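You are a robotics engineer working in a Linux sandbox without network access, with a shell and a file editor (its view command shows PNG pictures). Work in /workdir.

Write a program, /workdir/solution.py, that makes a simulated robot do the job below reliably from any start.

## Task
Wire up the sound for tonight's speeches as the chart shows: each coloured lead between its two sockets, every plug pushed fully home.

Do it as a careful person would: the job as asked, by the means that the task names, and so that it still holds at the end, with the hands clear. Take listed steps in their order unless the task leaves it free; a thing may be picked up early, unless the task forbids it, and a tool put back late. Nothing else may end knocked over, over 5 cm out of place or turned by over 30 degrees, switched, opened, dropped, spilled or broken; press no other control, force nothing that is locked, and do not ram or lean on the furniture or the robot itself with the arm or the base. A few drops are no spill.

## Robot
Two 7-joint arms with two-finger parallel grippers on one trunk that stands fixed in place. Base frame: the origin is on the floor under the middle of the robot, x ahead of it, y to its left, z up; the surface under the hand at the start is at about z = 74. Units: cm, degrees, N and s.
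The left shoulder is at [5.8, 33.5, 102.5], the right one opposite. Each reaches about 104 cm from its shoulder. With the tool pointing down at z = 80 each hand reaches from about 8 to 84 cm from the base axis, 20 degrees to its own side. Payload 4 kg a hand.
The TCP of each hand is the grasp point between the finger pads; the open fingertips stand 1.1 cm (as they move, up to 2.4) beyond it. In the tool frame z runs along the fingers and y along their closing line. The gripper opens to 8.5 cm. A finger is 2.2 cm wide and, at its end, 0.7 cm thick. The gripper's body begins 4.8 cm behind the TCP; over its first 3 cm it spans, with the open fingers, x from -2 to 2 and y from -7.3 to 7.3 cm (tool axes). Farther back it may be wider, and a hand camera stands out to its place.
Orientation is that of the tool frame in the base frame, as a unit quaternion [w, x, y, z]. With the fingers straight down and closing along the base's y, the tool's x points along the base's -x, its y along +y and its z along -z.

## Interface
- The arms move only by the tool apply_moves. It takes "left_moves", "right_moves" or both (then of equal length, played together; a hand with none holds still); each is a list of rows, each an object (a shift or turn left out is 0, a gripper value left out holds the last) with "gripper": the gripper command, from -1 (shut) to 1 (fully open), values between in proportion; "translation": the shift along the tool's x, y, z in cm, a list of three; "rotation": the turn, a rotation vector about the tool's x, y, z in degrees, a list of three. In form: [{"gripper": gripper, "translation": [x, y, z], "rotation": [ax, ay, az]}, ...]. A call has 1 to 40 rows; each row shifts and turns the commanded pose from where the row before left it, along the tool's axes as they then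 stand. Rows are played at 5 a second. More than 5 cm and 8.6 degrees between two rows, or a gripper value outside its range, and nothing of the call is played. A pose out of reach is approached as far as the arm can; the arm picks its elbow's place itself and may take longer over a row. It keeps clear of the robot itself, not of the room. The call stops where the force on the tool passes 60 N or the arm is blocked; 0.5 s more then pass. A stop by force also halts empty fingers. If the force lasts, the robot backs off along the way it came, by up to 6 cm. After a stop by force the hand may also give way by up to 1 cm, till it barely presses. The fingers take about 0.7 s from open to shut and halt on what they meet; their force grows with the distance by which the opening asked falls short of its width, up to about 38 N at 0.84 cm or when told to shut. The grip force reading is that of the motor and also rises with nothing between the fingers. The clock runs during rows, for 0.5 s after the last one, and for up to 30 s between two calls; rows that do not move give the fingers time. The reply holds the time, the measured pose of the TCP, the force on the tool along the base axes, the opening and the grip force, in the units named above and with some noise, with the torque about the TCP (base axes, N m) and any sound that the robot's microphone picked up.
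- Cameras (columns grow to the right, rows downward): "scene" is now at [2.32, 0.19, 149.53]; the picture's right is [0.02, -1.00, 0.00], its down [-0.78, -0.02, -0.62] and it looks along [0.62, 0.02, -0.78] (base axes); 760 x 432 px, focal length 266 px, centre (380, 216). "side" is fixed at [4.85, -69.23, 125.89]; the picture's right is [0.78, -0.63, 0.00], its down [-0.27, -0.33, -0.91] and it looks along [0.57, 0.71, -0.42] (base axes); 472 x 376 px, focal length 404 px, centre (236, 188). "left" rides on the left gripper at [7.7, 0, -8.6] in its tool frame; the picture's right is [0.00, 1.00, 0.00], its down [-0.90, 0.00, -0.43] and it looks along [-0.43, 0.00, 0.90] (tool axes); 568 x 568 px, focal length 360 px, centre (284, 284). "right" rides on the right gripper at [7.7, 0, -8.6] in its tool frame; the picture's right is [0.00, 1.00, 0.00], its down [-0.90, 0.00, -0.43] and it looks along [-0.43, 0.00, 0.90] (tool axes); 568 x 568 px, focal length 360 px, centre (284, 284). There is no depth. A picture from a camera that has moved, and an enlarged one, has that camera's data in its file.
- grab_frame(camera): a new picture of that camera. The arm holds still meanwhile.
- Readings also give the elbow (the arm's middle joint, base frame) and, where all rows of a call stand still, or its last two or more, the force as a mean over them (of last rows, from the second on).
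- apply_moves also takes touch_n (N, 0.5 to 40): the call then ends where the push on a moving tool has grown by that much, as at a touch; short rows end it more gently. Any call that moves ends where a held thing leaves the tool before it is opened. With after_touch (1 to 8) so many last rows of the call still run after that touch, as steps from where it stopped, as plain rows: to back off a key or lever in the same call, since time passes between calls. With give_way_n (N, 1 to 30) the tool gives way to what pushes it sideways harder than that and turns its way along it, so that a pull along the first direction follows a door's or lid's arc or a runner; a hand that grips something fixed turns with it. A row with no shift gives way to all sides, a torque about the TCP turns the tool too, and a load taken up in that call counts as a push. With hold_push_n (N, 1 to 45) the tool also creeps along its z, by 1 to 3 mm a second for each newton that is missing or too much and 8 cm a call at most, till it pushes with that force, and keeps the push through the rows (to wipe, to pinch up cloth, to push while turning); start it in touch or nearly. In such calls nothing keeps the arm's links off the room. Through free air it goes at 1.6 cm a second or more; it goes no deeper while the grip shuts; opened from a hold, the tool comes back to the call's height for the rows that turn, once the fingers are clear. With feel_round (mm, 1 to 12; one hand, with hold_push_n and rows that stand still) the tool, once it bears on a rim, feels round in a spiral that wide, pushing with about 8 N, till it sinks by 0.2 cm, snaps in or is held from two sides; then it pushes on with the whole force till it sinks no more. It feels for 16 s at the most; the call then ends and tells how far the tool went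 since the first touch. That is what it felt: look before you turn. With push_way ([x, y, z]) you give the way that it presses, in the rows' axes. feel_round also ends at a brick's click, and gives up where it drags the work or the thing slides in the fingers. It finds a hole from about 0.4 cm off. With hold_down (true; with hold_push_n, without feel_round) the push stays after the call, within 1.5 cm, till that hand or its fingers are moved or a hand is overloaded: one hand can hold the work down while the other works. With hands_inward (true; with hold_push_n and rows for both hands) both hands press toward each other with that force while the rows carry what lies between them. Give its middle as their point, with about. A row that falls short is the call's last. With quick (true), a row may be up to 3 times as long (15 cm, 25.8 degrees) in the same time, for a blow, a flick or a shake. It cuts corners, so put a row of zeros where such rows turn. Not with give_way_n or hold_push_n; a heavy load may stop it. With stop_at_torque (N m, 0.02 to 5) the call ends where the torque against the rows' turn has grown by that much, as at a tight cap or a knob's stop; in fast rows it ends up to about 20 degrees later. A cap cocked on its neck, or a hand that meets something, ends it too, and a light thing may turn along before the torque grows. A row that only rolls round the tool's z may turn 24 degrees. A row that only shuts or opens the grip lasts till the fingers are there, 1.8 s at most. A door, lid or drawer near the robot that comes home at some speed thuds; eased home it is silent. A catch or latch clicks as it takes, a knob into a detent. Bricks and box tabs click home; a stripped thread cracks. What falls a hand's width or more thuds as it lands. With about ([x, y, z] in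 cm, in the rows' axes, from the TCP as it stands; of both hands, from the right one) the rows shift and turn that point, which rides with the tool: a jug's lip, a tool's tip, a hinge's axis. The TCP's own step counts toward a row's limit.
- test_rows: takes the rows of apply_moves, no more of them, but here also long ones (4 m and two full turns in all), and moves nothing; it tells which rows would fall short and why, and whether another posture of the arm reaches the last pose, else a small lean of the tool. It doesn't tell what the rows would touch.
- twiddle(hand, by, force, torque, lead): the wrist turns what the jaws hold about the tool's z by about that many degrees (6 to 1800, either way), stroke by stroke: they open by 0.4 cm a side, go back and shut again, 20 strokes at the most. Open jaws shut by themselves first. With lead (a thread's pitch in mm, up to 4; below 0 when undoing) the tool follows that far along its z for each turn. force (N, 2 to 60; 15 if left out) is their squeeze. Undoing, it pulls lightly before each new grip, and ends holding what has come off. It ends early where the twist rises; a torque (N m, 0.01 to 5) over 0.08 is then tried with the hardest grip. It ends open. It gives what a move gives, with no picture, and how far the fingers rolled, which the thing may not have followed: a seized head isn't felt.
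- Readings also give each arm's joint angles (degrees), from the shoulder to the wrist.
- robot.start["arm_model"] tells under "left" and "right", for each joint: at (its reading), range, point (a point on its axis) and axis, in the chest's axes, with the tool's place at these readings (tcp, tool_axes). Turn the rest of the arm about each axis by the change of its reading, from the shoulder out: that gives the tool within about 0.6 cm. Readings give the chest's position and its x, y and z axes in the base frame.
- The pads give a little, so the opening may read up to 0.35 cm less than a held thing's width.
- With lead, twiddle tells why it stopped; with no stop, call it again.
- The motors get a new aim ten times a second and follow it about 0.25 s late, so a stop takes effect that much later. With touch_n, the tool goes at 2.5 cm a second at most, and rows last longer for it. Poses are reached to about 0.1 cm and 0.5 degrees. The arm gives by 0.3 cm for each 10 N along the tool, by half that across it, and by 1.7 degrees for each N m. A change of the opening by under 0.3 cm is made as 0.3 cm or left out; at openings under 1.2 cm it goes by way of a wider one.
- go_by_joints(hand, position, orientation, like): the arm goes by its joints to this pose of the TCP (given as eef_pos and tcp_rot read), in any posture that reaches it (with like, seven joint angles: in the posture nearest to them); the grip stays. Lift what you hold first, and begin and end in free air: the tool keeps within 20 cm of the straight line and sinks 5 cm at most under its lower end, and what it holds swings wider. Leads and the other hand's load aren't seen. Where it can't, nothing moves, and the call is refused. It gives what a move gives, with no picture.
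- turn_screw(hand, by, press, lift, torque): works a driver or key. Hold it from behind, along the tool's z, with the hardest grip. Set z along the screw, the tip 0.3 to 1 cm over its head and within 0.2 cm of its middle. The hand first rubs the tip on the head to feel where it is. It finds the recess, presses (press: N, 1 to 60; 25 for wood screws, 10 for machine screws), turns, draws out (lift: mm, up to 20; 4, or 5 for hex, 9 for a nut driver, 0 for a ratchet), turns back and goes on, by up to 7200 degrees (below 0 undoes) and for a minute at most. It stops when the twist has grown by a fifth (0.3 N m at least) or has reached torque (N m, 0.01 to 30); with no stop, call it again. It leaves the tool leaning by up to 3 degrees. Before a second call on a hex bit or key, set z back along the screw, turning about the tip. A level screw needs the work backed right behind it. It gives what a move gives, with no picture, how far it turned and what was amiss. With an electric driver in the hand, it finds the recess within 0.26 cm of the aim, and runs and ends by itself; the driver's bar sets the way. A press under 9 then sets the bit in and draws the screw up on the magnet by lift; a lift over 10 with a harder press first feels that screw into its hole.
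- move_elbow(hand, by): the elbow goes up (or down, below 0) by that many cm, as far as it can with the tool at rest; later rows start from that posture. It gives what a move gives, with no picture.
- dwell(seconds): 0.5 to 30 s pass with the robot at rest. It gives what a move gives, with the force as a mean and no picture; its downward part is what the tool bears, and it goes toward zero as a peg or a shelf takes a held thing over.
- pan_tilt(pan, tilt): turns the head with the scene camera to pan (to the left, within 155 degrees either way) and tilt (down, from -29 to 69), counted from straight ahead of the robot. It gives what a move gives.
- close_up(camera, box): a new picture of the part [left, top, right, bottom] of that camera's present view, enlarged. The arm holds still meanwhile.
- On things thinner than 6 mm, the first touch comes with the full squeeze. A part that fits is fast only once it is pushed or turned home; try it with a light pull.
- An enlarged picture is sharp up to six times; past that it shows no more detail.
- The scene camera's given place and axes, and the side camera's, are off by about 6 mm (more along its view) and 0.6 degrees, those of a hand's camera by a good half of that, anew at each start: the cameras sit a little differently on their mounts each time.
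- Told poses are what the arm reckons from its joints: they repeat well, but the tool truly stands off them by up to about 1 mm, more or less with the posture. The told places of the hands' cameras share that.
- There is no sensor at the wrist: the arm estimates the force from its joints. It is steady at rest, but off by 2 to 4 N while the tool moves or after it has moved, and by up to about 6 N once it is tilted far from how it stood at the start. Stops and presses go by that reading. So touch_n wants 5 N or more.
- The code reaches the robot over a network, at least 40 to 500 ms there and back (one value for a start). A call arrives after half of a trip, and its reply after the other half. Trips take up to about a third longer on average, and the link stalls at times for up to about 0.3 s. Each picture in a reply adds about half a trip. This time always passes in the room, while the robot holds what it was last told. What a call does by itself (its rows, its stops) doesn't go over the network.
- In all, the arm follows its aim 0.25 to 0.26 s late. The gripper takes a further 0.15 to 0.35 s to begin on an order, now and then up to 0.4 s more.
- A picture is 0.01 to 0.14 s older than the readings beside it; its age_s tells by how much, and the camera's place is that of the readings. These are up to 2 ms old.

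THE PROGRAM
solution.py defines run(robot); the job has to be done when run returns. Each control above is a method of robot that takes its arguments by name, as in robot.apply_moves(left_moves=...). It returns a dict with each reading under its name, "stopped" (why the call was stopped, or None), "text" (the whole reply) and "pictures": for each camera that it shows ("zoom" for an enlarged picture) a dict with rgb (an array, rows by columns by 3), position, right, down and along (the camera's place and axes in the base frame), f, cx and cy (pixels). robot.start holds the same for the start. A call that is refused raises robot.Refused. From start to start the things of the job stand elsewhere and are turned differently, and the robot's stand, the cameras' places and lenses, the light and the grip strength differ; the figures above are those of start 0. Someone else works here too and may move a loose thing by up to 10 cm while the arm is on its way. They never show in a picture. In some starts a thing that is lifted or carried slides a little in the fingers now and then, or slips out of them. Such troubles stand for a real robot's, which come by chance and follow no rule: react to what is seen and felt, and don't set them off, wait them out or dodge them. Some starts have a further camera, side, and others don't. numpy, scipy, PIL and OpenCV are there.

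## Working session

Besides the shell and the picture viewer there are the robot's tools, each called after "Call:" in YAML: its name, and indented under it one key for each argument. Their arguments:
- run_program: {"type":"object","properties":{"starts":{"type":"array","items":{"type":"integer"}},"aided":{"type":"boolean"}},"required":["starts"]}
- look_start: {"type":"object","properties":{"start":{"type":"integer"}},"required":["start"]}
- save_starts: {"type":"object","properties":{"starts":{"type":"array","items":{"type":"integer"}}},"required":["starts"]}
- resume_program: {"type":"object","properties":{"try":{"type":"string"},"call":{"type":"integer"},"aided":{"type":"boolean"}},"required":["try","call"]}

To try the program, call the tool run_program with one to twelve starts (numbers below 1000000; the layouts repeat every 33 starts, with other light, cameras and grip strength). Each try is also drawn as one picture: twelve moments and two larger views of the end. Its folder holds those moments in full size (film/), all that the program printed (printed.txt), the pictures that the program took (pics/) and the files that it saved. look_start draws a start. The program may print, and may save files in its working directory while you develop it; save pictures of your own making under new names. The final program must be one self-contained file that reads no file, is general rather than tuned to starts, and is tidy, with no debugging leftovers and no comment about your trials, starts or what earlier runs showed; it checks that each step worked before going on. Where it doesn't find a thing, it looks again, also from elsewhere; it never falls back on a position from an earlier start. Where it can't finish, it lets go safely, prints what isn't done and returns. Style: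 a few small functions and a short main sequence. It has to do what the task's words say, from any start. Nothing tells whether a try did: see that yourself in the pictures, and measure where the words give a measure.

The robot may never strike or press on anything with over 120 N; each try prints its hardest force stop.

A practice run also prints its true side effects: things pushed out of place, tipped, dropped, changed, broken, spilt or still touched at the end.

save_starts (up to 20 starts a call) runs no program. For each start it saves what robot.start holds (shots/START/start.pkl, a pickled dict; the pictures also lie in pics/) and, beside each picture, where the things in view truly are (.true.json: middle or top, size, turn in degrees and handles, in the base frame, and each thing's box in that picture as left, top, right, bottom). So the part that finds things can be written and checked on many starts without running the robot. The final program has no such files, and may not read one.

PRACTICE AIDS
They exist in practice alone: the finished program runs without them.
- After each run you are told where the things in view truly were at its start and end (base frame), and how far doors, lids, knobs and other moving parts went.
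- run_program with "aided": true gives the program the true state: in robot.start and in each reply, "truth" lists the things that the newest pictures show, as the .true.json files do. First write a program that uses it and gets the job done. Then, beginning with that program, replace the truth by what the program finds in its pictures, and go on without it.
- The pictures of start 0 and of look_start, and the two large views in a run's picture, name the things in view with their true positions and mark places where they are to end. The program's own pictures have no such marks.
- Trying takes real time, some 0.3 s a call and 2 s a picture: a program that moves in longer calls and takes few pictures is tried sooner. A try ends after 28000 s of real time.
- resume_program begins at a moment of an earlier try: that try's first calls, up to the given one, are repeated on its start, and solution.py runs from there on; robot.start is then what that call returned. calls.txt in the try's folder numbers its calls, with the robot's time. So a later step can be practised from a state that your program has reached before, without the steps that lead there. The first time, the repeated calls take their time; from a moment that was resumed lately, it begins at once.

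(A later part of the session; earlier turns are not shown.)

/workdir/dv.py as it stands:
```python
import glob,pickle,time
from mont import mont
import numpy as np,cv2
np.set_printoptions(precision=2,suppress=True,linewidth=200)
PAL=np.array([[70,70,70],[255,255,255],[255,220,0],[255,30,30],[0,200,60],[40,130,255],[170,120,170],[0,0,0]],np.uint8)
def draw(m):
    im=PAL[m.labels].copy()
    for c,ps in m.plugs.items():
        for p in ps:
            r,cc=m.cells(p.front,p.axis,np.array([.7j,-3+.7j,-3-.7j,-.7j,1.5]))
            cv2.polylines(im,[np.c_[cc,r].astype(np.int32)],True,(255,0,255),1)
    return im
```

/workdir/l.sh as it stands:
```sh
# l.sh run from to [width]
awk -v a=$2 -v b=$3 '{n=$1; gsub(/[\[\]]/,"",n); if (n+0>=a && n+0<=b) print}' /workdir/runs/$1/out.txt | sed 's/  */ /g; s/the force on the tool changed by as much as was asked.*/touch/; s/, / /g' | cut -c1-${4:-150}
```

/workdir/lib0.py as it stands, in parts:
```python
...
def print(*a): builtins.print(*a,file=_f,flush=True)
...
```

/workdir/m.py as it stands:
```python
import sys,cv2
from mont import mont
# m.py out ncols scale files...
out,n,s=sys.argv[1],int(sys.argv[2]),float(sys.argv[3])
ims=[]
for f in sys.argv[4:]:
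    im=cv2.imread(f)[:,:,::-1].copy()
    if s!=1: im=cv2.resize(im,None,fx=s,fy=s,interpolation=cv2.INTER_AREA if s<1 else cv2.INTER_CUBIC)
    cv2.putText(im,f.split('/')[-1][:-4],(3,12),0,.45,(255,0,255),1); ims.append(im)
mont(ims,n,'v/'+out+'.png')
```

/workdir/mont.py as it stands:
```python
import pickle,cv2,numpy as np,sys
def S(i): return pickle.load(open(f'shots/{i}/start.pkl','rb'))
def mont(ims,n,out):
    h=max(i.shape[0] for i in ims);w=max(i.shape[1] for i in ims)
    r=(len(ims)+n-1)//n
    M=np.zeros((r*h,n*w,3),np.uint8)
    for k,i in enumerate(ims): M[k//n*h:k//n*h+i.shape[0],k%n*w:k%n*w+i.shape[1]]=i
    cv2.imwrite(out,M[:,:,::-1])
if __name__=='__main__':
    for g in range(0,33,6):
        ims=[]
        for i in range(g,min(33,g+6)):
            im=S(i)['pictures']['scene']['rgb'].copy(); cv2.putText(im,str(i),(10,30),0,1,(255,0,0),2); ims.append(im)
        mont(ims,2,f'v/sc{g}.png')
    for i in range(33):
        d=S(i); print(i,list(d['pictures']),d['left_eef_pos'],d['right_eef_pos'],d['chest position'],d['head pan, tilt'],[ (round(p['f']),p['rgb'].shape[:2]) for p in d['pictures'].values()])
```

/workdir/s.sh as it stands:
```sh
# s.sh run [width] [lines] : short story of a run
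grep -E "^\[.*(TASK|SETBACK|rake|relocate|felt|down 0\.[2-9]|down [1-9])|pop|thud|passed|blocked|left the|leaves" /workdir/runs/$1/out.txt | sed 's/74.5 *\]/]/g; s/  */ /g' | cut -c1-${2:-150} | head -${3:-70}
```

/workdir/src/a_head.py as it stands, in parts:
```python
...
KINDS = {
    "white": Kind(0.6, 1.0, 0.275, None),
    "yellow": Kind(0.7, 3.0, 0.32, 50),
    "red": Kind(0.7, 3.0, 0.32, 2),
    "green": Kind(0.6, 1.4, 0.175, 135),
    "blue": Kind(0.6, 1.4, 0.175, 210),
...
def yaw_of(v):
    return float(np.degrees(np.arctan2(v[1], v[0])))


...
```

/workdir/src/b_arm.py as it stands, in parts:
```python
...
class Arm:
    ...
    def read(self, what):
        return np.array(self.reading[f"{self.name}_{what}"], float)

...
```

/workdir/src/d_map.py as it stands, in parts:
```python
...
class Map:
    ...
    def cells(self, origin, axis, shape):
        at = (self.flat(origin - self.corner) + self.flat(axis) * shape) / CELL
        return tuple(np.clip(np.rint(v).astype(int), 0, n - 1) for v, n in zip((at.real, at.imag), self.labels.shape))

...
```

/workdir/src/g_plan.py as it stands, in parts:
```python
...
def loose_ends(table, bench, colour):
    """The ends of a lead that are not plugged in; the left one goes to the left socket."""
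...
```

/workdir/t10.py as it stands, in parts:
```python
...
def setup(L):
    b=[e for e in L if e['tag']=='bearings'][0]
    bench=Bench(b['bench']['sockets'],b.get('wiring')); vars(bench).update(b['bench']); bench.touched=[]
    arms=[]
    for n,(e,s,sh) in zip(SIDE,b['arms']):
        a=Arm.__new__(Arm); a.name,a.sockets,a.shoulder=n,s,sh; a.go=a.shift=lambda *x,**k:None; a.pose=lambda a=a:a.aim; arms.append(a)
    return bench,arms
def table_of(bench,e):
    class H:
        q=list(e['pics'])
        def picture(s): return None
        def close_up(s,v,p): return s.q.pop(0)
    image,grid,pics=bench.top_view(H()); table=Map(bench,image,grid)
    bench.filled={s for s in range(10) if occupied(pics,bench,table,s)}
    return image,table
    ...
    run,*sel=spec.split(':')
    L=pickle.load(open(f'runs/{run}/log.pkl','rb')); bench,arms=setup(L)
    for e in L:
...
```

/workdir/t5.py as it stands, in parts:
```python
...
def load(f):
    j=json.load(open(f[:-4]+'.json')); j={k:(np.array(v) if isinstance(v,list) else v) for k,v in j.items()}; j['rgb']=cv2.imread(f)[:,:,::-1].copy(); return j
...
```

Call:
run_program:
  starts: [0,20]
  aided: true

```text
start 0: the program ran to its end; ended at 38 s after 6 calls; force stops 0; side effects: none; picture: runs/017_start0/film.png
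truly, at the start (base frame, cm): white lead middle [56.3, 14.9, 74.4]; white plug middle [51.0, 33.5, 74.6], turned -161.0 degrees; white plug middle [61.4, -3.6, 74.6], turned 16.0 degrees; yellow lead middle [56.3, -8.4, 74.5]; yellow plug middle [60.9, 11.2, 74.7], turned 166.0 degrees; yellow plug middle [57.4, -28.1, 74.7], turned 15.0 degrees; red lead middle [50.5, 2.2, 74.3]; red plug middle [50.7, 25.5, 74.7], turned 5.0 degrees; red plug middle [48.6, -21.0, 74.7], turned 176.0 degrees; green lead middle [54.2, 12.5, 74.2]; green plug middle [50.9, 42.5, 74.6], turned 12.0 degrees; green plug middle [61.8, -16.4, 74.6], turned -160.0 degrees; blue lead middle [45.7, -7.1, 74.3]; blue plug middle [46.4, 20.4, 74.6], turned 178.0 degrees; blue plug middle [44.8, -34.5, 74.6], turned -1.0 degrees
truly, at the end (base frame, cm): white lead middle [56.3, 14.9, 74.4]; white plug middle [51.0, 33.5, 74.6], turned -161.0 degrees; white plug middle [61.4, -3.6, 74.6], turned 16.0 degrees; yellow lead middle [56.3, -8.4, 74.5]; yellow plug middle [60.9, 11.2, 74.7], turned 166.0 degrees; yellow plug middle [57.4, -28.1, 74.7], turned 15.0 degrees; red lead middle [50.5, 2.2, 74.3]; red plug middle [50.7, 25.5, 74.7], turned 5.0 degrees; red plug middle [48.6, -21.0, 74.7], turned 176.0 degrees; green lead middle [54.2, 12.5, 74.2]; green plug middle [50.9, 42.5, 74.6], turned 12.0 degrees; green plug middle [61.8, -16.4, 74.6], turned -160.0 degrees; blue lead middle [45.7, -7.1, 74.3]; blue plug middle [46.4, 20.4, 74.6], turned 178.0 degrees; blue plug middle [44.8, -34.5, 74.6], turned -1.0 degrees
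[-81.  37. -73. 105.  39.  68. 176.]
 -> [ -76.   30.  -60.  105. -151.  -62.    5.] 13 None
[-82.  37. -73. 105.  39.  68. 175.]
 -> [ -76.   29.  -59.  105. -152.  -62.    6.] 16 None

start 20: the program ran to its end; ended at 38 s after 6 calls; force stops 0; side effects: none; picture: runs/017_start20/film.png
truly, at the start (base frame, cm): white lead middle [55.9, 0.1, 74.3]; white plug middle [54.6, 19.3, 74.6], turned -179.0 degrees; white plug middle [57.0, -19.1, 74.6], turned 4.0 degrees; yellow lead middle [53.7, -17.9, 74.3]; yellow plug middle [55.0, 2.4, 74.7], turned 177.0 degrees; yellow plug middle [52.9, -38.2, 74.7], turned -2.0 degrees; red lead middle [46.8, -3.5, 74.3]; red plug middle [49.6, 19.7, 74.7], turned 172.0 degrees; red plug middle [43.7, -26.6, 74.7], turned -7.0 degrees; green lead middle [50.6, -19.3, 74.6]; green plug middle [56.7, 10.5, 74.8], turned -22.0 degrees; green plug middle [45.3, -49.3, 74.6], turned 171.0 degrees; blue lead middle [36.2, -14.9, 74.3]; blue plug middle [34.9, 12.5, 74.6], turned -178.0 degrees; blue plug middle [37.3, -42.4, 74.6], turned 3.0 degrees
truly, at the end (base frame, cm): white lead middle [55.9, 0.1, 74.3]; white plug middle [54.6, 19.3, 74.6], turned -179.0 degrees; white plug middle [57.0, -19.1, 74.6], turned 4.0 degrees; yellow lead middle [53.7, -17.9, 74.3]; yellow plug middle [55.0, 2.4, 74.7], turned 177.0 degrees; yellow plug middle [52.9, -38.2, 74.7], turned -2.0 degrees; red lead middle [46.8, -3.5, 74.3]; red plug middle [49.6, 19.7, 74.7], turned 172.0 degrees; red plug middle [43.7, -26.6, 74.7], turned -7.0 degrees; green lead middle [50.6, -19.3, 74.6]; green plug middle [56.7, 10.5, 74.8], turned -22.0 degrees; green plug middle [45.3, -49.3, 74.6], turned 171.0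 degrees; blue lead middle [36.2, -14.9, 74.3]; blue plug middle [34.9, 12.5, 74.6], turned -178.0 degrees; blue plug middle [37.3, -42.4, 74.6], turned 3.0 degrees
[-82.  40. -78. 105.  42.  71. 172.]
 -> [ -76.   29.  -60.  105. -151.  -62.    6.] 12 None
[-83.  52. -92. 105.  53.  82. 160.]
 -> [ -76.   30.  -60.  105. -150.  -62.    5.] 16 None
```

```bash
cd /workdir && sh l.sh 015_start0 244 268 200; grep -h "joints allow\|out of reach" runs/015*/out.txt | head -3; python3 m.py a 4 0.6 $(ls runs/015_start0/pics/*scene*.png | sed -n 4,15p)
```

```text
 244 t458.1 l 1r [60.57 22.95 79.49] y0.2 t8.3 F [0.4 -0.8 0.1] g 2.6 
 245 t459.7 l 2r [59.49 22.97 84.25] y-0.2 t15.1 F [-0.2 -2.2 -0.9] g 3.19 
[247] ring [ 0. -0.02 0.01] 1.0
[247] gap 1.95 0.99 [([62.1 23.0 77.1] 90.0 91) ([52.5 -9.6 74.7] 14.0 90)]
 248 t463.1 l 3r [57.16 22.93 80.52] y-0.1 t30.3 F [-0.2 0.1 1.4] g 3.19 
 249 t464.6 l 3r touch_n=12 [57.25 22.98 78.47] y-0.0 t30.3 F [1.4 -1.4 -0.8] g 3.19 
[249] sleeve
 250 t466.2 l 1r [57.23 23.0 78.45] y-0.0 t30.3 F [1.5 -1.1 -0.7] g 0.73 
 251 t467.1 l 1r [57.23 23.0 78.45] y-0.0 t30.3 F [-2.4 -0.8 0.3] g 0.73 
 252 t468.1 l 1r [57.26 22.96 78.37] y-0.2 t30.0 F [-5.0 -0.9 0.8] g 0.73 
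 253 t469.0 l 1r [57.29 22.97 78.39] y-0.3 t29.7 F [-5.4 -1.5 -0.4] g 0.73 
 254 t470.0 l 1r [57.34 22.93 78.36] y0.1 t30.0 F [-8.5 -1.8 1.1] g 0.73 
 255 t470.9 l 1r [57.83 22.98 78.47] y-0.0 t30.5 F [-4.7 -1.6 0.3] g 0.73 
 256 t471.8 l 1r [57.88 22.99 78.47] y-0.1 t30.4 F [-7.6 -1.4 1.0] g 0.73 
 257 t472.7 l 1r [57.92 22.99 78.46] y-0.1 t30.3 F [-9.5 -0.9 1.9] g 0.73 
 258 t473.7 l 1r [57.99 22.95 78.49] y0.2 t29.9 F [-12.6 -1.4 0.5] g 0.73 
 259 t474.6 l 1r [58.03 22.96 78.48] y0.2 t29.8 F [-14.6 -0.9 1.3] g 0.73 
 260 t475.6 l 1r [58.02 22.99 78.44] y-0.1 t30.1 F [-17.7 -0.5 2.0] g 0.73 
 261 t476.5 l 1r [58.05 22.96 78.43] y-0.2 t30.1 F [-20.2 -0.3 0.7] g 0.73 
 262 t477.4 l 1r [58.11 22.95 78.43] y-0.3 t30.0 F [-21.9 -1.2 1.6] g 0.73 
 263 t478.3 l 1r [58.67 23.06 78.57] y0.1 t30.6 F [-17.5 -0.6 0.1] g 0.73 
 264 t479.3 l 1r [58.87 23.03 78.57] y-0.0 t30.5 F [-16.7 -1.6 0.7] g 0.73 
 265 t480.2 l 1r [59.08 23.01 78.56] y0.3 t30.3 F [-16.8 -0.3 0.8] g 0.73 heard: snap
 266 t481.1 l 1r [59.15 23.02 78.57] y0.3 t30.3 F [-20.0 0.0 1.8] g 0.73 
 267 t482.2 l 1r [59.15 23.03 78.57] y-0.2 t30.0 F [-24.2 -0.1 3.1] g 0.73 
 268 t483.7 l 4r [59.15 23.03 78.57] y-0.1 t30.3 F [-1.7 -0.2 0.2] g 0.73 
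```

View /workdir/v/a.png

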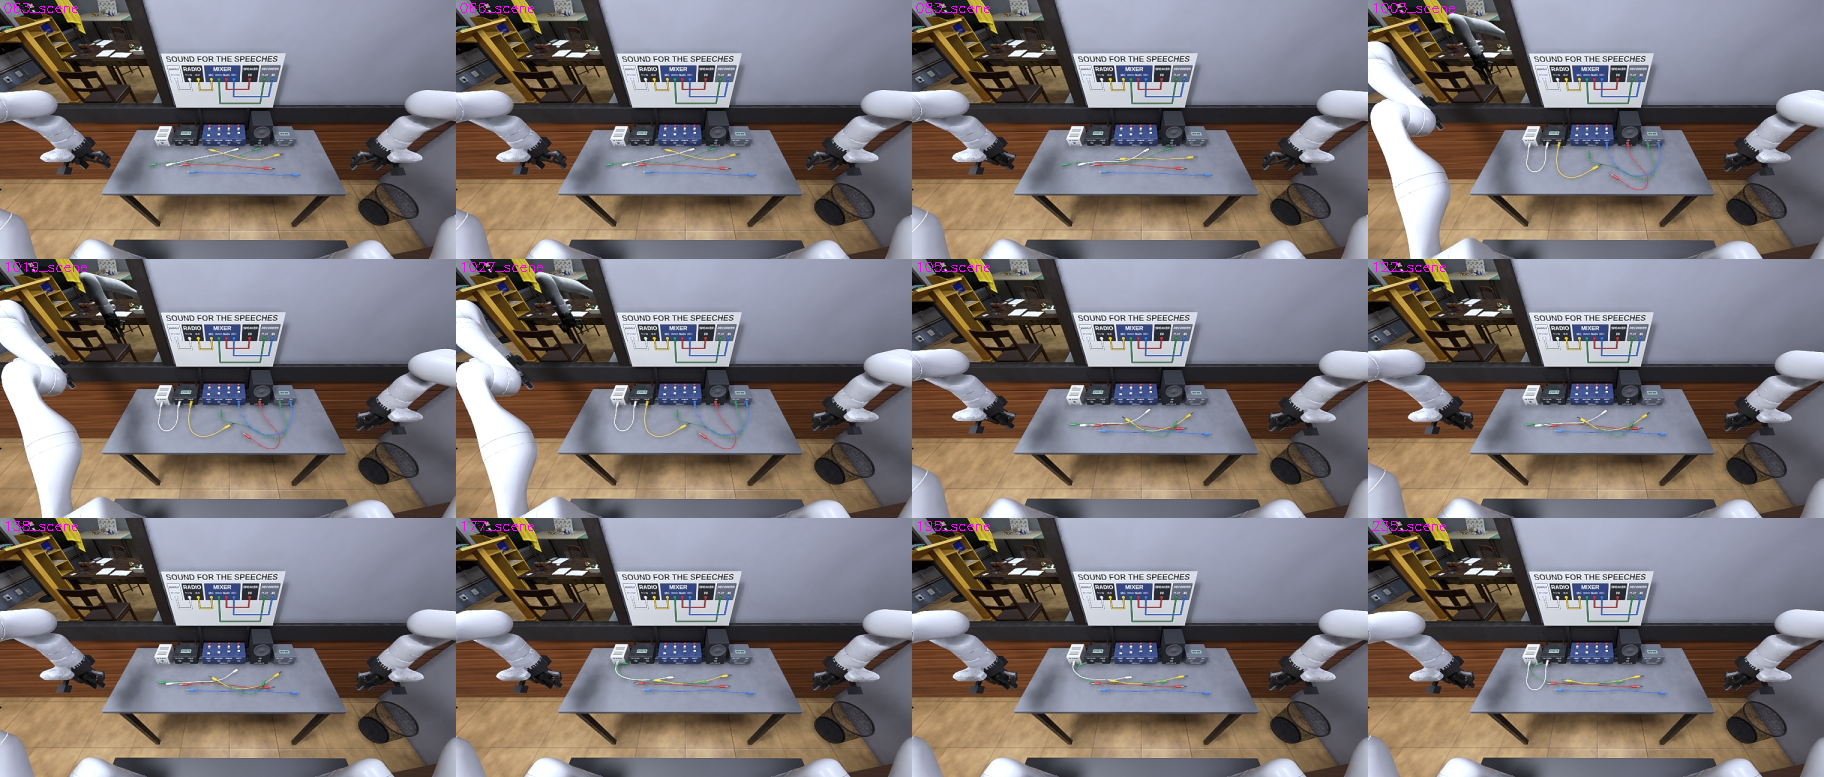

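```bash
cd /workdir && sh l.sh 015_start0 205 232 110 | grep -v "^\[" ; for r in runs/01[45]_*; do awk -v r=$r '/^   [0-9]+ t/{t=substr($2,2); n=$4+0; if (p && t-p>n*0.25+9 && $0!~/touch_n|feel_round/ && $1>60) print r,$1,t-p,$3,$4,$5,$6,$7,$8,$9; p=t}' $r/out.txt; done | head -20
```

```text
 206 t389.8 l 9r [51.91 26.23 85.11] y0.1 t0.7 F [0.3 -1.7 -0.2] g 6.01 
 208 t394.1 l 2r touch_n=20 [50.39 26.13 89.96] y0.1 t0.7 F [1.5 0.5 -2.4] g 6.01 
 209 t395.1 l 1r [50.39 26.14 89.97] y0.1 t0.7 F [1.4 0.3 -2.4] g 6.01 
 210 t398.2 l 8r [38.3 54.89 93.62] y0.1 t0.7 F [0.1 -2.4 1.1] g 6.01 
 214 t403.8 r 10r [56.07 -24.83 85.34] y-75.5 t-0.2 F [-0.2 0.5 -0.1] g 6.05 
 216 t406.7 r 2r [55.02 -21.09 82.51] y-88.8 t-0.2 F [-0.7 0.1 1.1] g 1.61 
 217 t409.1 r 5r touch_n=8 [54.96 -21.09 78.25] y-88.8 t-0.2 F [-0.9 -0.1 2.8] g 1.61 
 218 t410.1 r 1r [55.08 -20.96 78.29] y-88.8 t-0.2 F [-1.5 0.1 1.4] g 1.61 
 219 t412.0 r 9r touch_n=6 [55.07 -20.96 77.6] y-88.8 t-0.2 F [-1.9 -0.8 1.8] g 1.65 STOP 6 (right hand): touc
 220 t413.0 r 1r [55.07 -20.96 77.61] y-88.8 t-0.2 F [-1.6 -0.9 0.7] g 1.65 
 221 t415.8 r 2r touch_n=20 [53.53 -21.05 82.7] y-88.8 t-0.2 F [-0.7 0.3 -0.5] g 1.61 
 222 t416.9 r 2r [53.57 -21.06 87.99] y-88.8 t-0.2 F [-1.3 0.0 -0.4] g 1.61 
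 223 t420.1 r 12r [38.01 -55.12 93.94] y-0.1 t0.3 F [-0.7 1.1 1.0] g 1.61 
 227 t426.0 l 11r [53.22 19.67 85.69] y80.3 t-0.1 F [-0.1 -1.7 -1.5] g 6.01 
 229 t428.4 l 2r [52.3 15.32 82.56] y81.3 t8.1 F [0.0 -1.3 -0.1] g 2.0 
 230 t430.8 l 5r touch_n=8 [52.31 15.25 78.3] y81.3 t8.1 F [0.6 -2.2 0.5] g 2.0 
 231 t431.7 l 1r [52.09 15.33 78.36] y81.3 t8.1 F [0.9 -1.6 -0.7] g 2.0 
 232 t432.7 l 1r [51.89 15.35 78.34] y81.3 t8.1 F [0.7 -1.9 -0.7] g 2.0 
```

```bash
cd /workdir && cat > st2.py <<'EOF'
import glob,re,sys
for d in sorted(glob.glob('runs/'+sys.argv[1])):
    L=open(d+'/out.txt').read().split('\n')
    for i,l in enumerate(L):
        m=re.match(r'\[(\d+)\] pick \[.*?\] (\S+) (\S+) (\S+)',l)
        if m and float(m[4])>0.02:
            col=[x for x in L[:i] if 'TASK' in x][-1].split()[3]
            nxt=[]
            for x in L[i+1:]:
                if 'SURVEY' in x: break
                nxt.append(x)
            dn=[j for j,x in enumerate(nxt) if '] down' in x]
            if not dn: continue
            g=nxt[dn[0]+2]
            print(d[5:],m[1],col,m[3],m[4],'down',nxt[dn[0]].split()[-1],re.sub(r'.* F ','',g)[:28],'RELOC'*any('relocate' in x for x in nxt),'FELT'*any('] felt' in x for x in nxt),*[x[x.index('held')+4:] for x in nxt if '] held' in x][:1],*[x[14:50] for x in nxt if 'SETBACK' in x])
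EOF
python3 st2.py '015*' | sed 's/  */ /g'; grep -c "\] pick" runs/015*/out.txt
```

```text
015_start0 89 white 0.0 0.15 down -0.03 [-1.7, -1.0, 2.5] g 1.43 STO he fingers did not close on the whit
015_start0 104 white 0.0 0.15 down -0.01 [1.6, -1.4, 3.3] g 0.33 STOP the fingers did not close on the whi
015_start0 118 white 0.0 0.07 down -0.04 [-0.2, -1.5, 1.2] g 1.23 FELT [ 0. -0.05 0. ] 0.0 0.43
015_start0 228 yellow 0.01 0.24 down 0.3 [-0.5, -1.6, -0.3] g 1.41 [0.17 0.01 0.02] 0.3 0.85
015_start0 328 yellow 0.0 0.15 down 3.86 [336] SETBACK something lies something lies under the fingers
015_start0 405 red 0.01 0.12 down 7.88 [413] SETBACK something lies something lies under the fingers
015_start0 421 red 0.01 0.1 down 7.97 [429] SETBACK something lies something lies under the fingers
015_start0 437 red 0.01 0.11 down 8.12 [445] SETBACK something lies something lies under the fingers
015_start0 607 green 0.0 0.38 down 1.35 [614] SETBACK something lies something lies under the fingers
015_start0 638 yellow 0.09 0.4 down 8.22 [646] SETBACK something lies something lies under the fingers
015_start19 162 white 0.0 0.23 down 0.93 [166] SETBACK something lies something lies under the fingers
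015_start19 320 yellow 0.01 0.36 down 0.32 [0.0, 0.8, -0.6] g 1.39 [0.01 0.04 0.01] 0.0 0.87
015_start19 512 blue 0.01 0.1 down 0.82 [517] SETBACK something lies something lies under the fingers
015_start19 525 blue 0.0 0.05 down -0.04 [-0.3, 0.9, -0.4] g 1.22 FELT [ 0.01 -0.08 0.01] 0.0 0.9
015_start19 559 blue 0.07 0.14 down 0.16 [0.4, 0.1, 1.4] g 1.19 FELT [ 0.49 -0.05 0.01] 0.6 0.79
015_start20 122 white 0.0 0.46 down 1.36 [126] SETBACK something lies something lies under the fingers
015_start20 153 yellow 0.17 0.2 down 0.33 [-1.3, 0.4, 0.2] g 1.43 [0.09 0.07 0.01] 0.0 0.91 the yellow plug does not go fully ho
015_start20 252 red 0.02 0.04 down -0.05 [-1.8, -0.2, 0.7] g 1.39 [0.09 0.01 0.02] 0.0 0.9
015_start20 433 yellow 0.0 0.3 down 0.42 [-2.0, 0.2, 1.8] g 1.39 RELOC 
015_start20 453 green 0.01 0.03 down -0.02 [-0.7, 0.1, 1.3] g 1.22 [ 0.09 -0.01 0.02] -0.3 0.84
015_start21 287 yellow 0.0 0.22 down 0.67 [291] SETBACK something lies something lies under the fingers
015_start21 318 yellow 0.0 0.1 down 0.32 [-0.3, -0.2, 1.5] g 1.44 [0.23 0. 0.01] -0.3 0.68
015_start21 419 red 0.0 0.12 down 0.3 [-1.4, 0.4, 1.7] g 1.44 [ 0.64 -0.01 -0.01] -0.3 0.88
015_start4 58 white 0.0 0.15 down 0.34 [2.6, -0.5, 0.2] g 1.18 RELOC 
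015_start4 108 white 0.0 0.14 down 0.21 [1.1, 0.3, 1.6] g 1.18 [0.06 0.1 0.05] -0.6 0.72
015_start4 147 yellow 0.0 0.13 down 0.37 [2.5, -0.5, 0.1] g 1.41 RELOC 
015_start4 214 yellow 0.0 0.12 down 0.27 [1.0, 0.0, 1.3] g 1.44 [ 0.4 0.04 -0.03] 1.2 0.86
015_start4 259 red 0.01 0.13 down 0.15 [1.0, 1.3, 0.3] g 1.44 [ 0.06 -0.01 -0. ] -0.3 0.88
015_start4 304 red 0.0 0.06 down 0.16 [1.1, 0.4, 1.0] g 1.44 [ 0.01 -0.03 0.01] 0.3 0.92
015_start4 495 green 0.05 0.23 down -0.03 [-1.0, 0.6, 4.6] g 1.26 [0.76 0.01 0.05] -0.3 0.77 the green plug does not go fully hom
015_start9 71 white 0.0 0.13 down 0.14 [-3.4, -1.0, 2.0] g 1.25 FELT [-0.06 0.07 0.01] 0.0 0.67
015_start9 214 yellow 0.01 0.11 down 0.34 [-0.2, -0.6, 0.8] g 1.44 RELOC 
015_start9 515 green 0.0 0.14 down 0.34 [-2.4, 1.9, 1.1] g 1.25 RELOC 
runs/015_start0/out.txt:25
runs/015_start19/out.txt:12
runs/015_start20/out.txt:14
runs/015_start21/out.txt:11
runs/015_start4/out.txt:13
runs/015_start9/out.txt:13
```

```bash
cd /workdir && sh s.sh 015_start20 130 70; python3 m.py a 3 0.5 $(ls runs/015_start20/0*_top.jpg | head -21)
```

```text
[56] TASK 0 white [54.94 21.28 ] 90.01 True None 0.0 0.0 0
[56] rake left [54.95 17. ] 0 8 0
[69] TASK 2 yellow [ 53.1 -34.22 ] 92.01 True None 0.0 0.0 0
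[69] rake right [ 53.67 -38.25 ] 0 8 0
[82] TASK 2 yellow [54.94 3.03 ] 94.01 True None 0.04 0.06 0
[82] rake left [55.82 0.62 ] 0 8 0
[94] TASK 0 white [48.99 21.58 ] 94.01 True left 0.0 0.46 0
[99] down 0.32
[100] SETBACK something lies under the fingers
[106] TASK 0 white [48.89 21.53 ] 94.01 True left 0.0 0.47 0
[113] down 0.51
[114] SETBACK something lies under the fingers
[120] TASK 0 white [48.89 21.53 ] 94.01 True left 0.0 0.46 0
[125] down 1.36
[126] SETBACK something lies under the fingers
[132] TASK 2 yellow [50.04 3.08 ] 90.01 True left 0.26 0.12 0
[140] relocate right [ 52.47 -23.33 ] 26.52 [-1.5 -2.6 0. ] 22.27 [50.12 0.58 ]
[151] TASK 2 yellow [50.39 0.68 ] 90.01 True left 0.2 0.16 0
[157] down 0.33
[189] SETBACK the yellow plug does not go fully home
[198] TASK 7 red [ 42.71 -27.25 ] -98.99 True right 0.02 0.0 0
[250] TASK 5 red [43.98 4.13 ] 75.01 True right 0.03 0.04 0
[304] TASK 9 blue [ 37.55 -44.12 ] -85.99 True right 0.0 0.0 0
[324] felt [ 0.92 -0.03 -0.03] [([35.5, -6.2, 74.6], 164.0, 90), ([57.7, -51.2, 77.3], 83.0, 89)]
[343] TASK 6 blue [35.46 -4.98 ] 95.01 True right 0.0 0.0 0
[363] felt [ 0.99 -0.01 -0.1 ] [([57.7, -20.5, 77.2], 95.0, 90), ([58.2, -51.2, 77.2], 91.0, 90)]
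[382] TASK 0 white [48.96 21.53 ] 93.01 True left 0.0 0.0 0
[400] felt [ 0.28 -0. -0.04] [([57.5, 25.4, 77.2], 88.0, 90), ([50.7, -6.4, 74.6], -162.0, 90)]
[408] felt [ 0.39 0.07 -0.18] [([57.5, 25.5, 77.1], 63.0, 93), ([50.6, -6.3, 74.6], -162.0, 90)]
[420] felt [ 0.43 0.01 -0.14] [([57.5, 25.5, 77.1], 65.0, 93), ([50.6, -6.3, 74.6], -163.0, 90)]
[422] SETBACK the white pin did not find its socket
[431] TASK 2 yellow [53.5 9.95 ] 48.01 True left 0.0 0.16 0
[438] down 0.42
[440] relocate left [51.81 8.52 ] 2.21 [-4.95 4.95 0. ] 6.13 [48.55 14.9 ]
[451] TASK 8 green [ 41.89 -50.14 ] -101.99 True right 0.0 0.01 0
[486] TASK 4 green [50. 7.89 ] 76.01 True right 0.0 0.0 0
[505] felt [ 0.91 -0. -0.11] [([57.6, -8.5, 77.2], -95.0, 89), ([58.2, -44.8, 77.2], 92.0, 90)]
[526] TASK 0 white [52.1 28.02 ] 25.01 True left 0.0 0.0 0
[544] felt [ 0.49 0.04 -0.32] [([57.4, 25.5, 77.2], -91.0, 89), ([49.6, -5.2, 74.6], -155.0, 90)]
[564] TASK 1 white [50.55 -6.67 ] -63.99 True left 0.0 0.0 0
[583] felt [ 0.56 0.08 -0.15] [([58.0, 25.5, 77.2], -89.0, 90), ([57.6, 15.0, 77.2], -91.0, 90)]
[600] TASK 2 yellow [44.77 19.47 ] 85.01 True left 0.03 0.15 5.48
[609] relocate left [43.71 9.72 ] 9.81 [ 3.62 -13.52 0. ] 8.26 [46.72 5.99 ]
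[620] TASK 2 yellow [48.81 6.19 ] 70.01 True left 0.03 0.0 0
[628] relocate left [46.59 0.68 ] 5.94 [-0. -3. 0.] 3.64 [48.69 3.24 ]
[639] TASK 2 yellow [49.31 3.44 ] 57.01 True left 0.01 0.0 0
[690] TASK 3 yellow [ 45.3 -13.72 ] -63.99 True right 0.11 0.04 0
[697] relocate right [40.57 -5.3 ] 9.65 [ 0. 10. 0.] 7.43 [43.62 -4.46 ]
[708] TASK 3 yellow [44.97 -3.92 ] -46.99 True right 0.0 0.0 0
```

View /workdir/v/a.png

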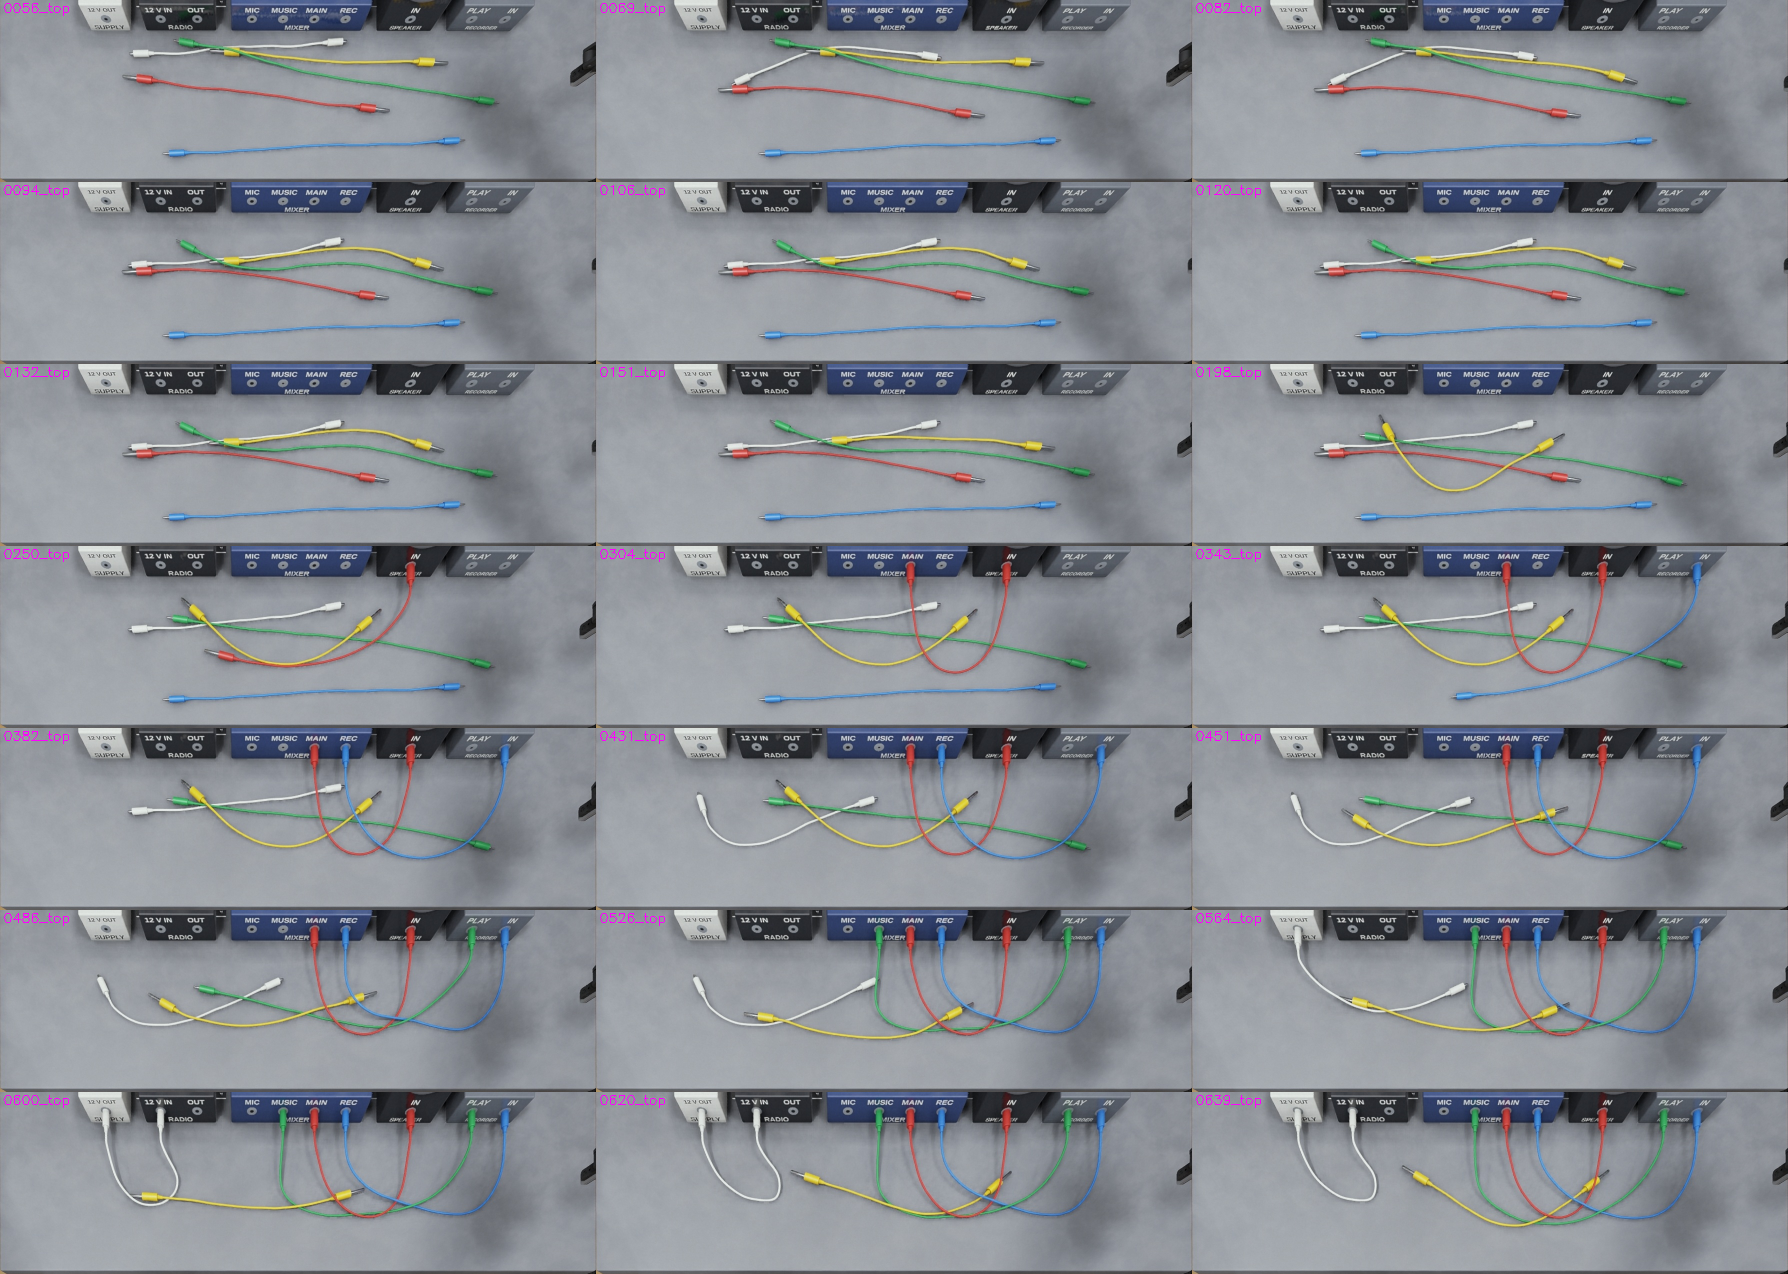

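```bash
cd /workdir && cat > st3.py <<'EOF'
import glob,re,sys,numpy as np
np.set_printoptions(precision=2,suppress=True)
f=lambda s:np.array(s.replace(',',' ').split(),float)
rows=[]
for d in sorted(glob.glob('runs/'+sys.argv[1])):
    L=open(d+'/out.txt').read().split('\n')
    for i,l in enumerate(L):
        m=re.match(r'\[(\d+)\] aligned \[(.*?)\] \[(.*?)\] (.*)',l)
        if not m: continue
        col=[x for x in L[:i] if 'TASK' in x][-1].split()[3]; c=f(m[2]); T=eval(m[4])
        t=min(T,key=lambda t:np.linalg.norm(t[0]-c)) if T else (c,0,0); mouth=f(m[3]); face=round(mouth[0]*2)/2
        p=re.match(r'.*pushed \[(.*?)\] (\w+)',L[i+2]); felt=re.match(r'.*felt \[(.*?)\] (.*)',L[i+4])
        s=''
        if felt: s=f"felt {f(felt[1])} "+re.sub(r'.*went since','',L[i+3])[:70]
        rows.append((col,f"{d[5:].replace('_start','/')} {m[1]} {col[0]} e{(c-t[0])[0]-(mouth[0]-face):.2f} z{t[0][2]} {t[2]} p{f(p[1])[0]:.2f} {'T' if 'STOP' in L[i+1] else '-'} {s}"))
for r in sorted(rows):
    if len(sys.argv)<3 or r[0] in sys.argv[2]: print(re.sub(' +',' ',r[1]))
EOF
python3 st3.py '015*' white,green,blue | cut -c1-75; python3 st3.py '015*' red,yellow | awk '{printf "%s%s%s ",$7,$8,$9}'; echo; sh l.sh 015_start20 168 190 130 | grep -v "r \["; sh l.sh 015_start20 397 400 330
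```

```text
015/0 516 b e0.11 z77.4 89 p0.56 T 
015/0 553 b e0.11 z77.2 89 p0.51 T felt [ 0.97 -0.07 -0.04] the first touch
015/19 539 b e-0.10 z77.1 90 p0.39 T felt [ 0.91 -0.09 0.11] the first touc
015/19 574 b e-0.08 z77.1 91 p0.10 T felt [ 0.88 -0.09 0.31] the first touc
015/20 322 b e0.04 z77.2 90 p0.41 T felt [ 0.92 -0.03 -0.03] the first touc
015/20 361 b e0.01 z77.3 90 p0.50 T felt [ 0.99 -0.01 -0.1 ] the first touc
015/21 524 b e-0.03 z77.2 89 p0.44 T felt [ 0.85 -0. -0.03] the first touch
015/21 562 b e-0.06 z77.2 90 p0.75 T 
015/4 364 b e0.07 z77.3 90 p1.00 T 
015/4 434 b e0.18 z77.3 90 p0.59 T 
015/9 439 b e-0.09 z77.2 90 p0.73 T 
015/9 492 b e0.05 z77.2 90 p0.61 T 
015/0 714 g e0.10 z77.3 89 p0.66 T 
015/19 611 g e-0.10 z77.1 91 p0.78 T 
015/19 680 g e0.03 z77.3 90 p0.89 T 
015/20 466 g e0.01 z77.2 90 p0.86 T 
015/20 503 g e0.04 z77.3 90 p0.42 T felt [ 0.91 -0. -0.11] the first touch:
015/21 599 g e0.02 z77.1 90 p0.37 T felt [ 0.86 0.03 -0. ] the first touch:
015/21 635 g e0.20 z77.3 89 p0.62 T 
015/4 474 g e0.09 z77.3 90 p0.89 T 
015/4 509 g e0.03 z77.2 90 p0.54 T 
015/4 616 g e0.01 z77.3 90 p0.59 T 
015/9 548 g e-0.03 z77.2 90 p0.45 T felt [ 0.97 -0.01 -0.02] the first touc
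015/9 580 g e0.05 z77.3 89 p0.49 T felt [ 0.93 0.06 -0.02] the first touch:
015/0 130 w e0.07 z77.3 90 p0.30 T felt [ 0.56 -0.04 -0.07] the first touch
015/0 188 w e0.12 z77.3 90 p0.31 T felt [ 0.64 -0.08 -0.06] the first touch
015/19 104 w e0.06 z77.2 90 p0.29 T felt [ 0.66 -0.02 -0.02] the first touc
015/19 205 w e0.07 z77.1 90 p0.22 T felt [0.55 0.01 0.04] the first touch: 
015/20 398 w e-0.22 z77.2 90 p0.02 T felt [ 0.28 -0. -0.04] the first touch
015/20 406 w e-0.15 z77.2 91 p0.05 T felt [ 0.39 0.07 -0.18] the first touc
015/20 418 w e-0.12 z77.2 92 p0.23 T felt [ 0.43 0.01 -0.14] the first touc
015/20 542 w e0.12 z77.5 90 p0.18 T felt [ 0.49 0.04 -0.32] the first touch
015/20 581 w e0.03 z77.3 90 p0.28 T felt [ 0.56 0.08 -0.15] the first touch
015/21 121 w e0.14 z77.2 90 p0.29 T felt [ 0.66 -0.02 -0.07] the first touc
015/21 691 w e0.03 z77.1 90 p0.16 T felt [ 0.48 0.03 -0.01] the first touch
015/4 125 w e0.21 z77.2 89 p0.56 T 
015/4 89 w e0.11 z77.2 90 p0.41 T felt [ 0.84 0.01 -0.01] the first touch: 
015/9 119 w e0.01 z77.2 90 p0.22 T felt [ 0.51 0.1 -0.01] the first touch: 
015/9 85 w e-0.01 z77.2 90 p0.41 T felt [ 0.92 0.03 -0.07] the first touch:
p1.88T p1.13T p1.17T p1.23T p1.22T p1.36T p1.23T p1.91T p1.24T p0.98T p1.91T p0.20Tfelt p1.25T p1.81T p1.19T p1.13T p1.17T p1.93T p1.25T p1.28T p1.93T p1.88T p1.19T p1.09T 
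 168 t316.8 l 20r touch_n=6 [55.47 8.07 79.64] y0.0 t8.1 F [-2.3 1.0 -0.9] g 1.43 STOP 15 (left hand): touch
[168] pushed [ 1.13 0.02 -0.01] True
[172] ring [-0. 0.03 -0.06] 1.0
[172] gap 2.3 0.99 [([56.9 8.0 77.0] -88.0 94) ([49.2 -23.7 74.7] -153.0 90)]
 174 t323.7 l 3r touch_n=12 [51.9 8.09 78.69] y-0.0 t29.8 F [-3.1 1.1 2.1] g 3.2 
[174] sleeve
[179] ring [-0. 0.04 -0.09] 1.0
[179] gap 2.31 0.98 [([56.9 8.0 77.0] -90.0 94) ([49.2 -23.7 74.7] -152.0 90)]
 181 t332.8 l 3r touch_n=12 [51.86 8.08 78.63] y0.1 t30.1 F [-3.9 2.6 1.0] g 3.2 
[181] sleeve
[186] ring [-0. 0.05 -0.09] 1.0
[186] gap 2.33 0.98 [([56.9 8.0 77.0] -89.0 94) ([49.2 -23.7 74.7] -153.0 90)]
 187 t341.9 l 6r touch_n=12 [55.01 8.16 78.66] y-0.0 t7.8 F [-2.2 1.0 -0.2] g 3.2 
 189 t347.4 l 17r touch_n=40 [50.02 8.1 78.76] y-0.1 t7.8 F [-2.8 0.4 2.1] g 1.39 
[189] SETBACK the yellow plug does not go fully home
 190 t348.4 l 1r touch_n=12 [50.04 8.11 78.76] y-0.1 t7.8 F [-2.7 0.3 2.0] g 1.39 
 397 t690.0 l 2r touch_n=12 [54.47 25.55 79.2] y0.2 t8.1 F [-3.1 -0.7 1.6] g 1.22 
 398 t691.6 l 4r [56.01 25.52 79.22] y0.2 t8.4 F [-2.7 1.3 2.3] g 1.22 
[398] aligned [56.32 25.56 77.44] [59.54 25.61 77.43] [([56.5 25.4 77.2] 86.0 90) ([50.7 -6.4 74.6] -162.0 90)]
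 399 t694.3 l 12r touch_n=6 [56.75 25.5 79.11] y0.1 t8.1 F [-2.1 0.4 1.0] g 1.22 STOP 10 (left hand): touch
[399] pushed [ 0.02 -0.06 -0.13] False
 400 t705.9 l 3r feel_round=3 hold_push_n=10 [57.02 25.5 79.2] y0.7 t8.0 F [-3.4 1.3 1.3] g 1.22 STOP 3 (left hand): it sank and bears again or is held from two sides; the commanded pose is now th the left tool went since the first touch: [0.27 -0.01 0.06]
[400] felt [ 0.28 -0. -0.04] [([57.5 25.4 77.2] 88.0 90) ([50.7 -6.4 74.6] -162.0 90)]
```

```bash
cd /workdir && cat > t11.py <<'EOF'
# check plug detection in all logged surveys against the truth
from t10 import *
from multiprocessing import Pool
COL=np.array([[90,90,90],[255,255,255],[255,220,0],[255,0,0],[0,200,0],[0,120,255],[255,0,255],[0,0,0]],np.uint8)
def one(d):
    out=[];n=0
    L=pickle.load(open(d+'/log.pkl','rb')); bench,arms=setup(L)
    for e in L:
        if e['tag']!='survey' or not e['truth']: continue
        image,table=table_of(bench,e)
        for s in range(10):
            c=bench.wiring[s]; T=[t for t in e['truth'] if t['name']==c+' plug' and np.linalg.norm(np.array(t['centre'])-bench.sockets[s])<3 and t['centre'][2]>76.3]
            if T and s not in bench.filled: print(d,e['n'],'not seen filled',s)
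        for c in KINDS:
            try: ends=loose_ends(table,bench,c)
            except Setback as x: print(d,e['n'],x); continue
            T=[t for t in e['truth'] if t['name']==c+' plug']
            for end in ends:
                p=end.plug; m=p.front+p.axis*(KINDS[c].pin-4)/2; n+=1
                err=min([np.linalg.norm((t['centre']-m)[:2]) for t in T],default=99)
                if not end.seen or 1.0<err and (err<6 or len(T)==2):
                    r,k=table.cells(p.front-p.axis*1.5,X,np.zeros(1)); r,k=np.clip(r[0],70,image.shape[0]-70),np.clip(k[0],70,image.shape[1]-70)
                    im=np.vstack([np.clip(image,0,255).astype(np.uint8)[r-70:r+70,k-70:k+70],COL[table.labels][r-70:r+70,k-70:k+70]])
                    im=cv2.resize(im,None,fx=1.5,fy=1.5); cv2.putText(im,f"{d[14:]}/{e['n']} {c[0]} {end.seen} {err:.1f} {yaw_of(p.axis):.0f}",(2,222),0,.45,(0,255,255),1); out.append(im)
    return out,n
with Pool(2) as P: R=P.map(one,sorted(glob.glob('runs/'+sys.argv[1])))
print(sum(r[1] for r in R),sum(len(r[0]) for r in R)); mont(sum([r[0] for r in R],[])[:27],9,'v/a.png')
EOF
time OMP_NUM_THREADS=1 python3 t11.py '015*'
```

```text
runs/015_start0 151 not seen filled 0
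runs/015_start19 288 not seen filled 1
891 11
real	1m16.224s
user	2m16.292s
sys	0m2.621s
```

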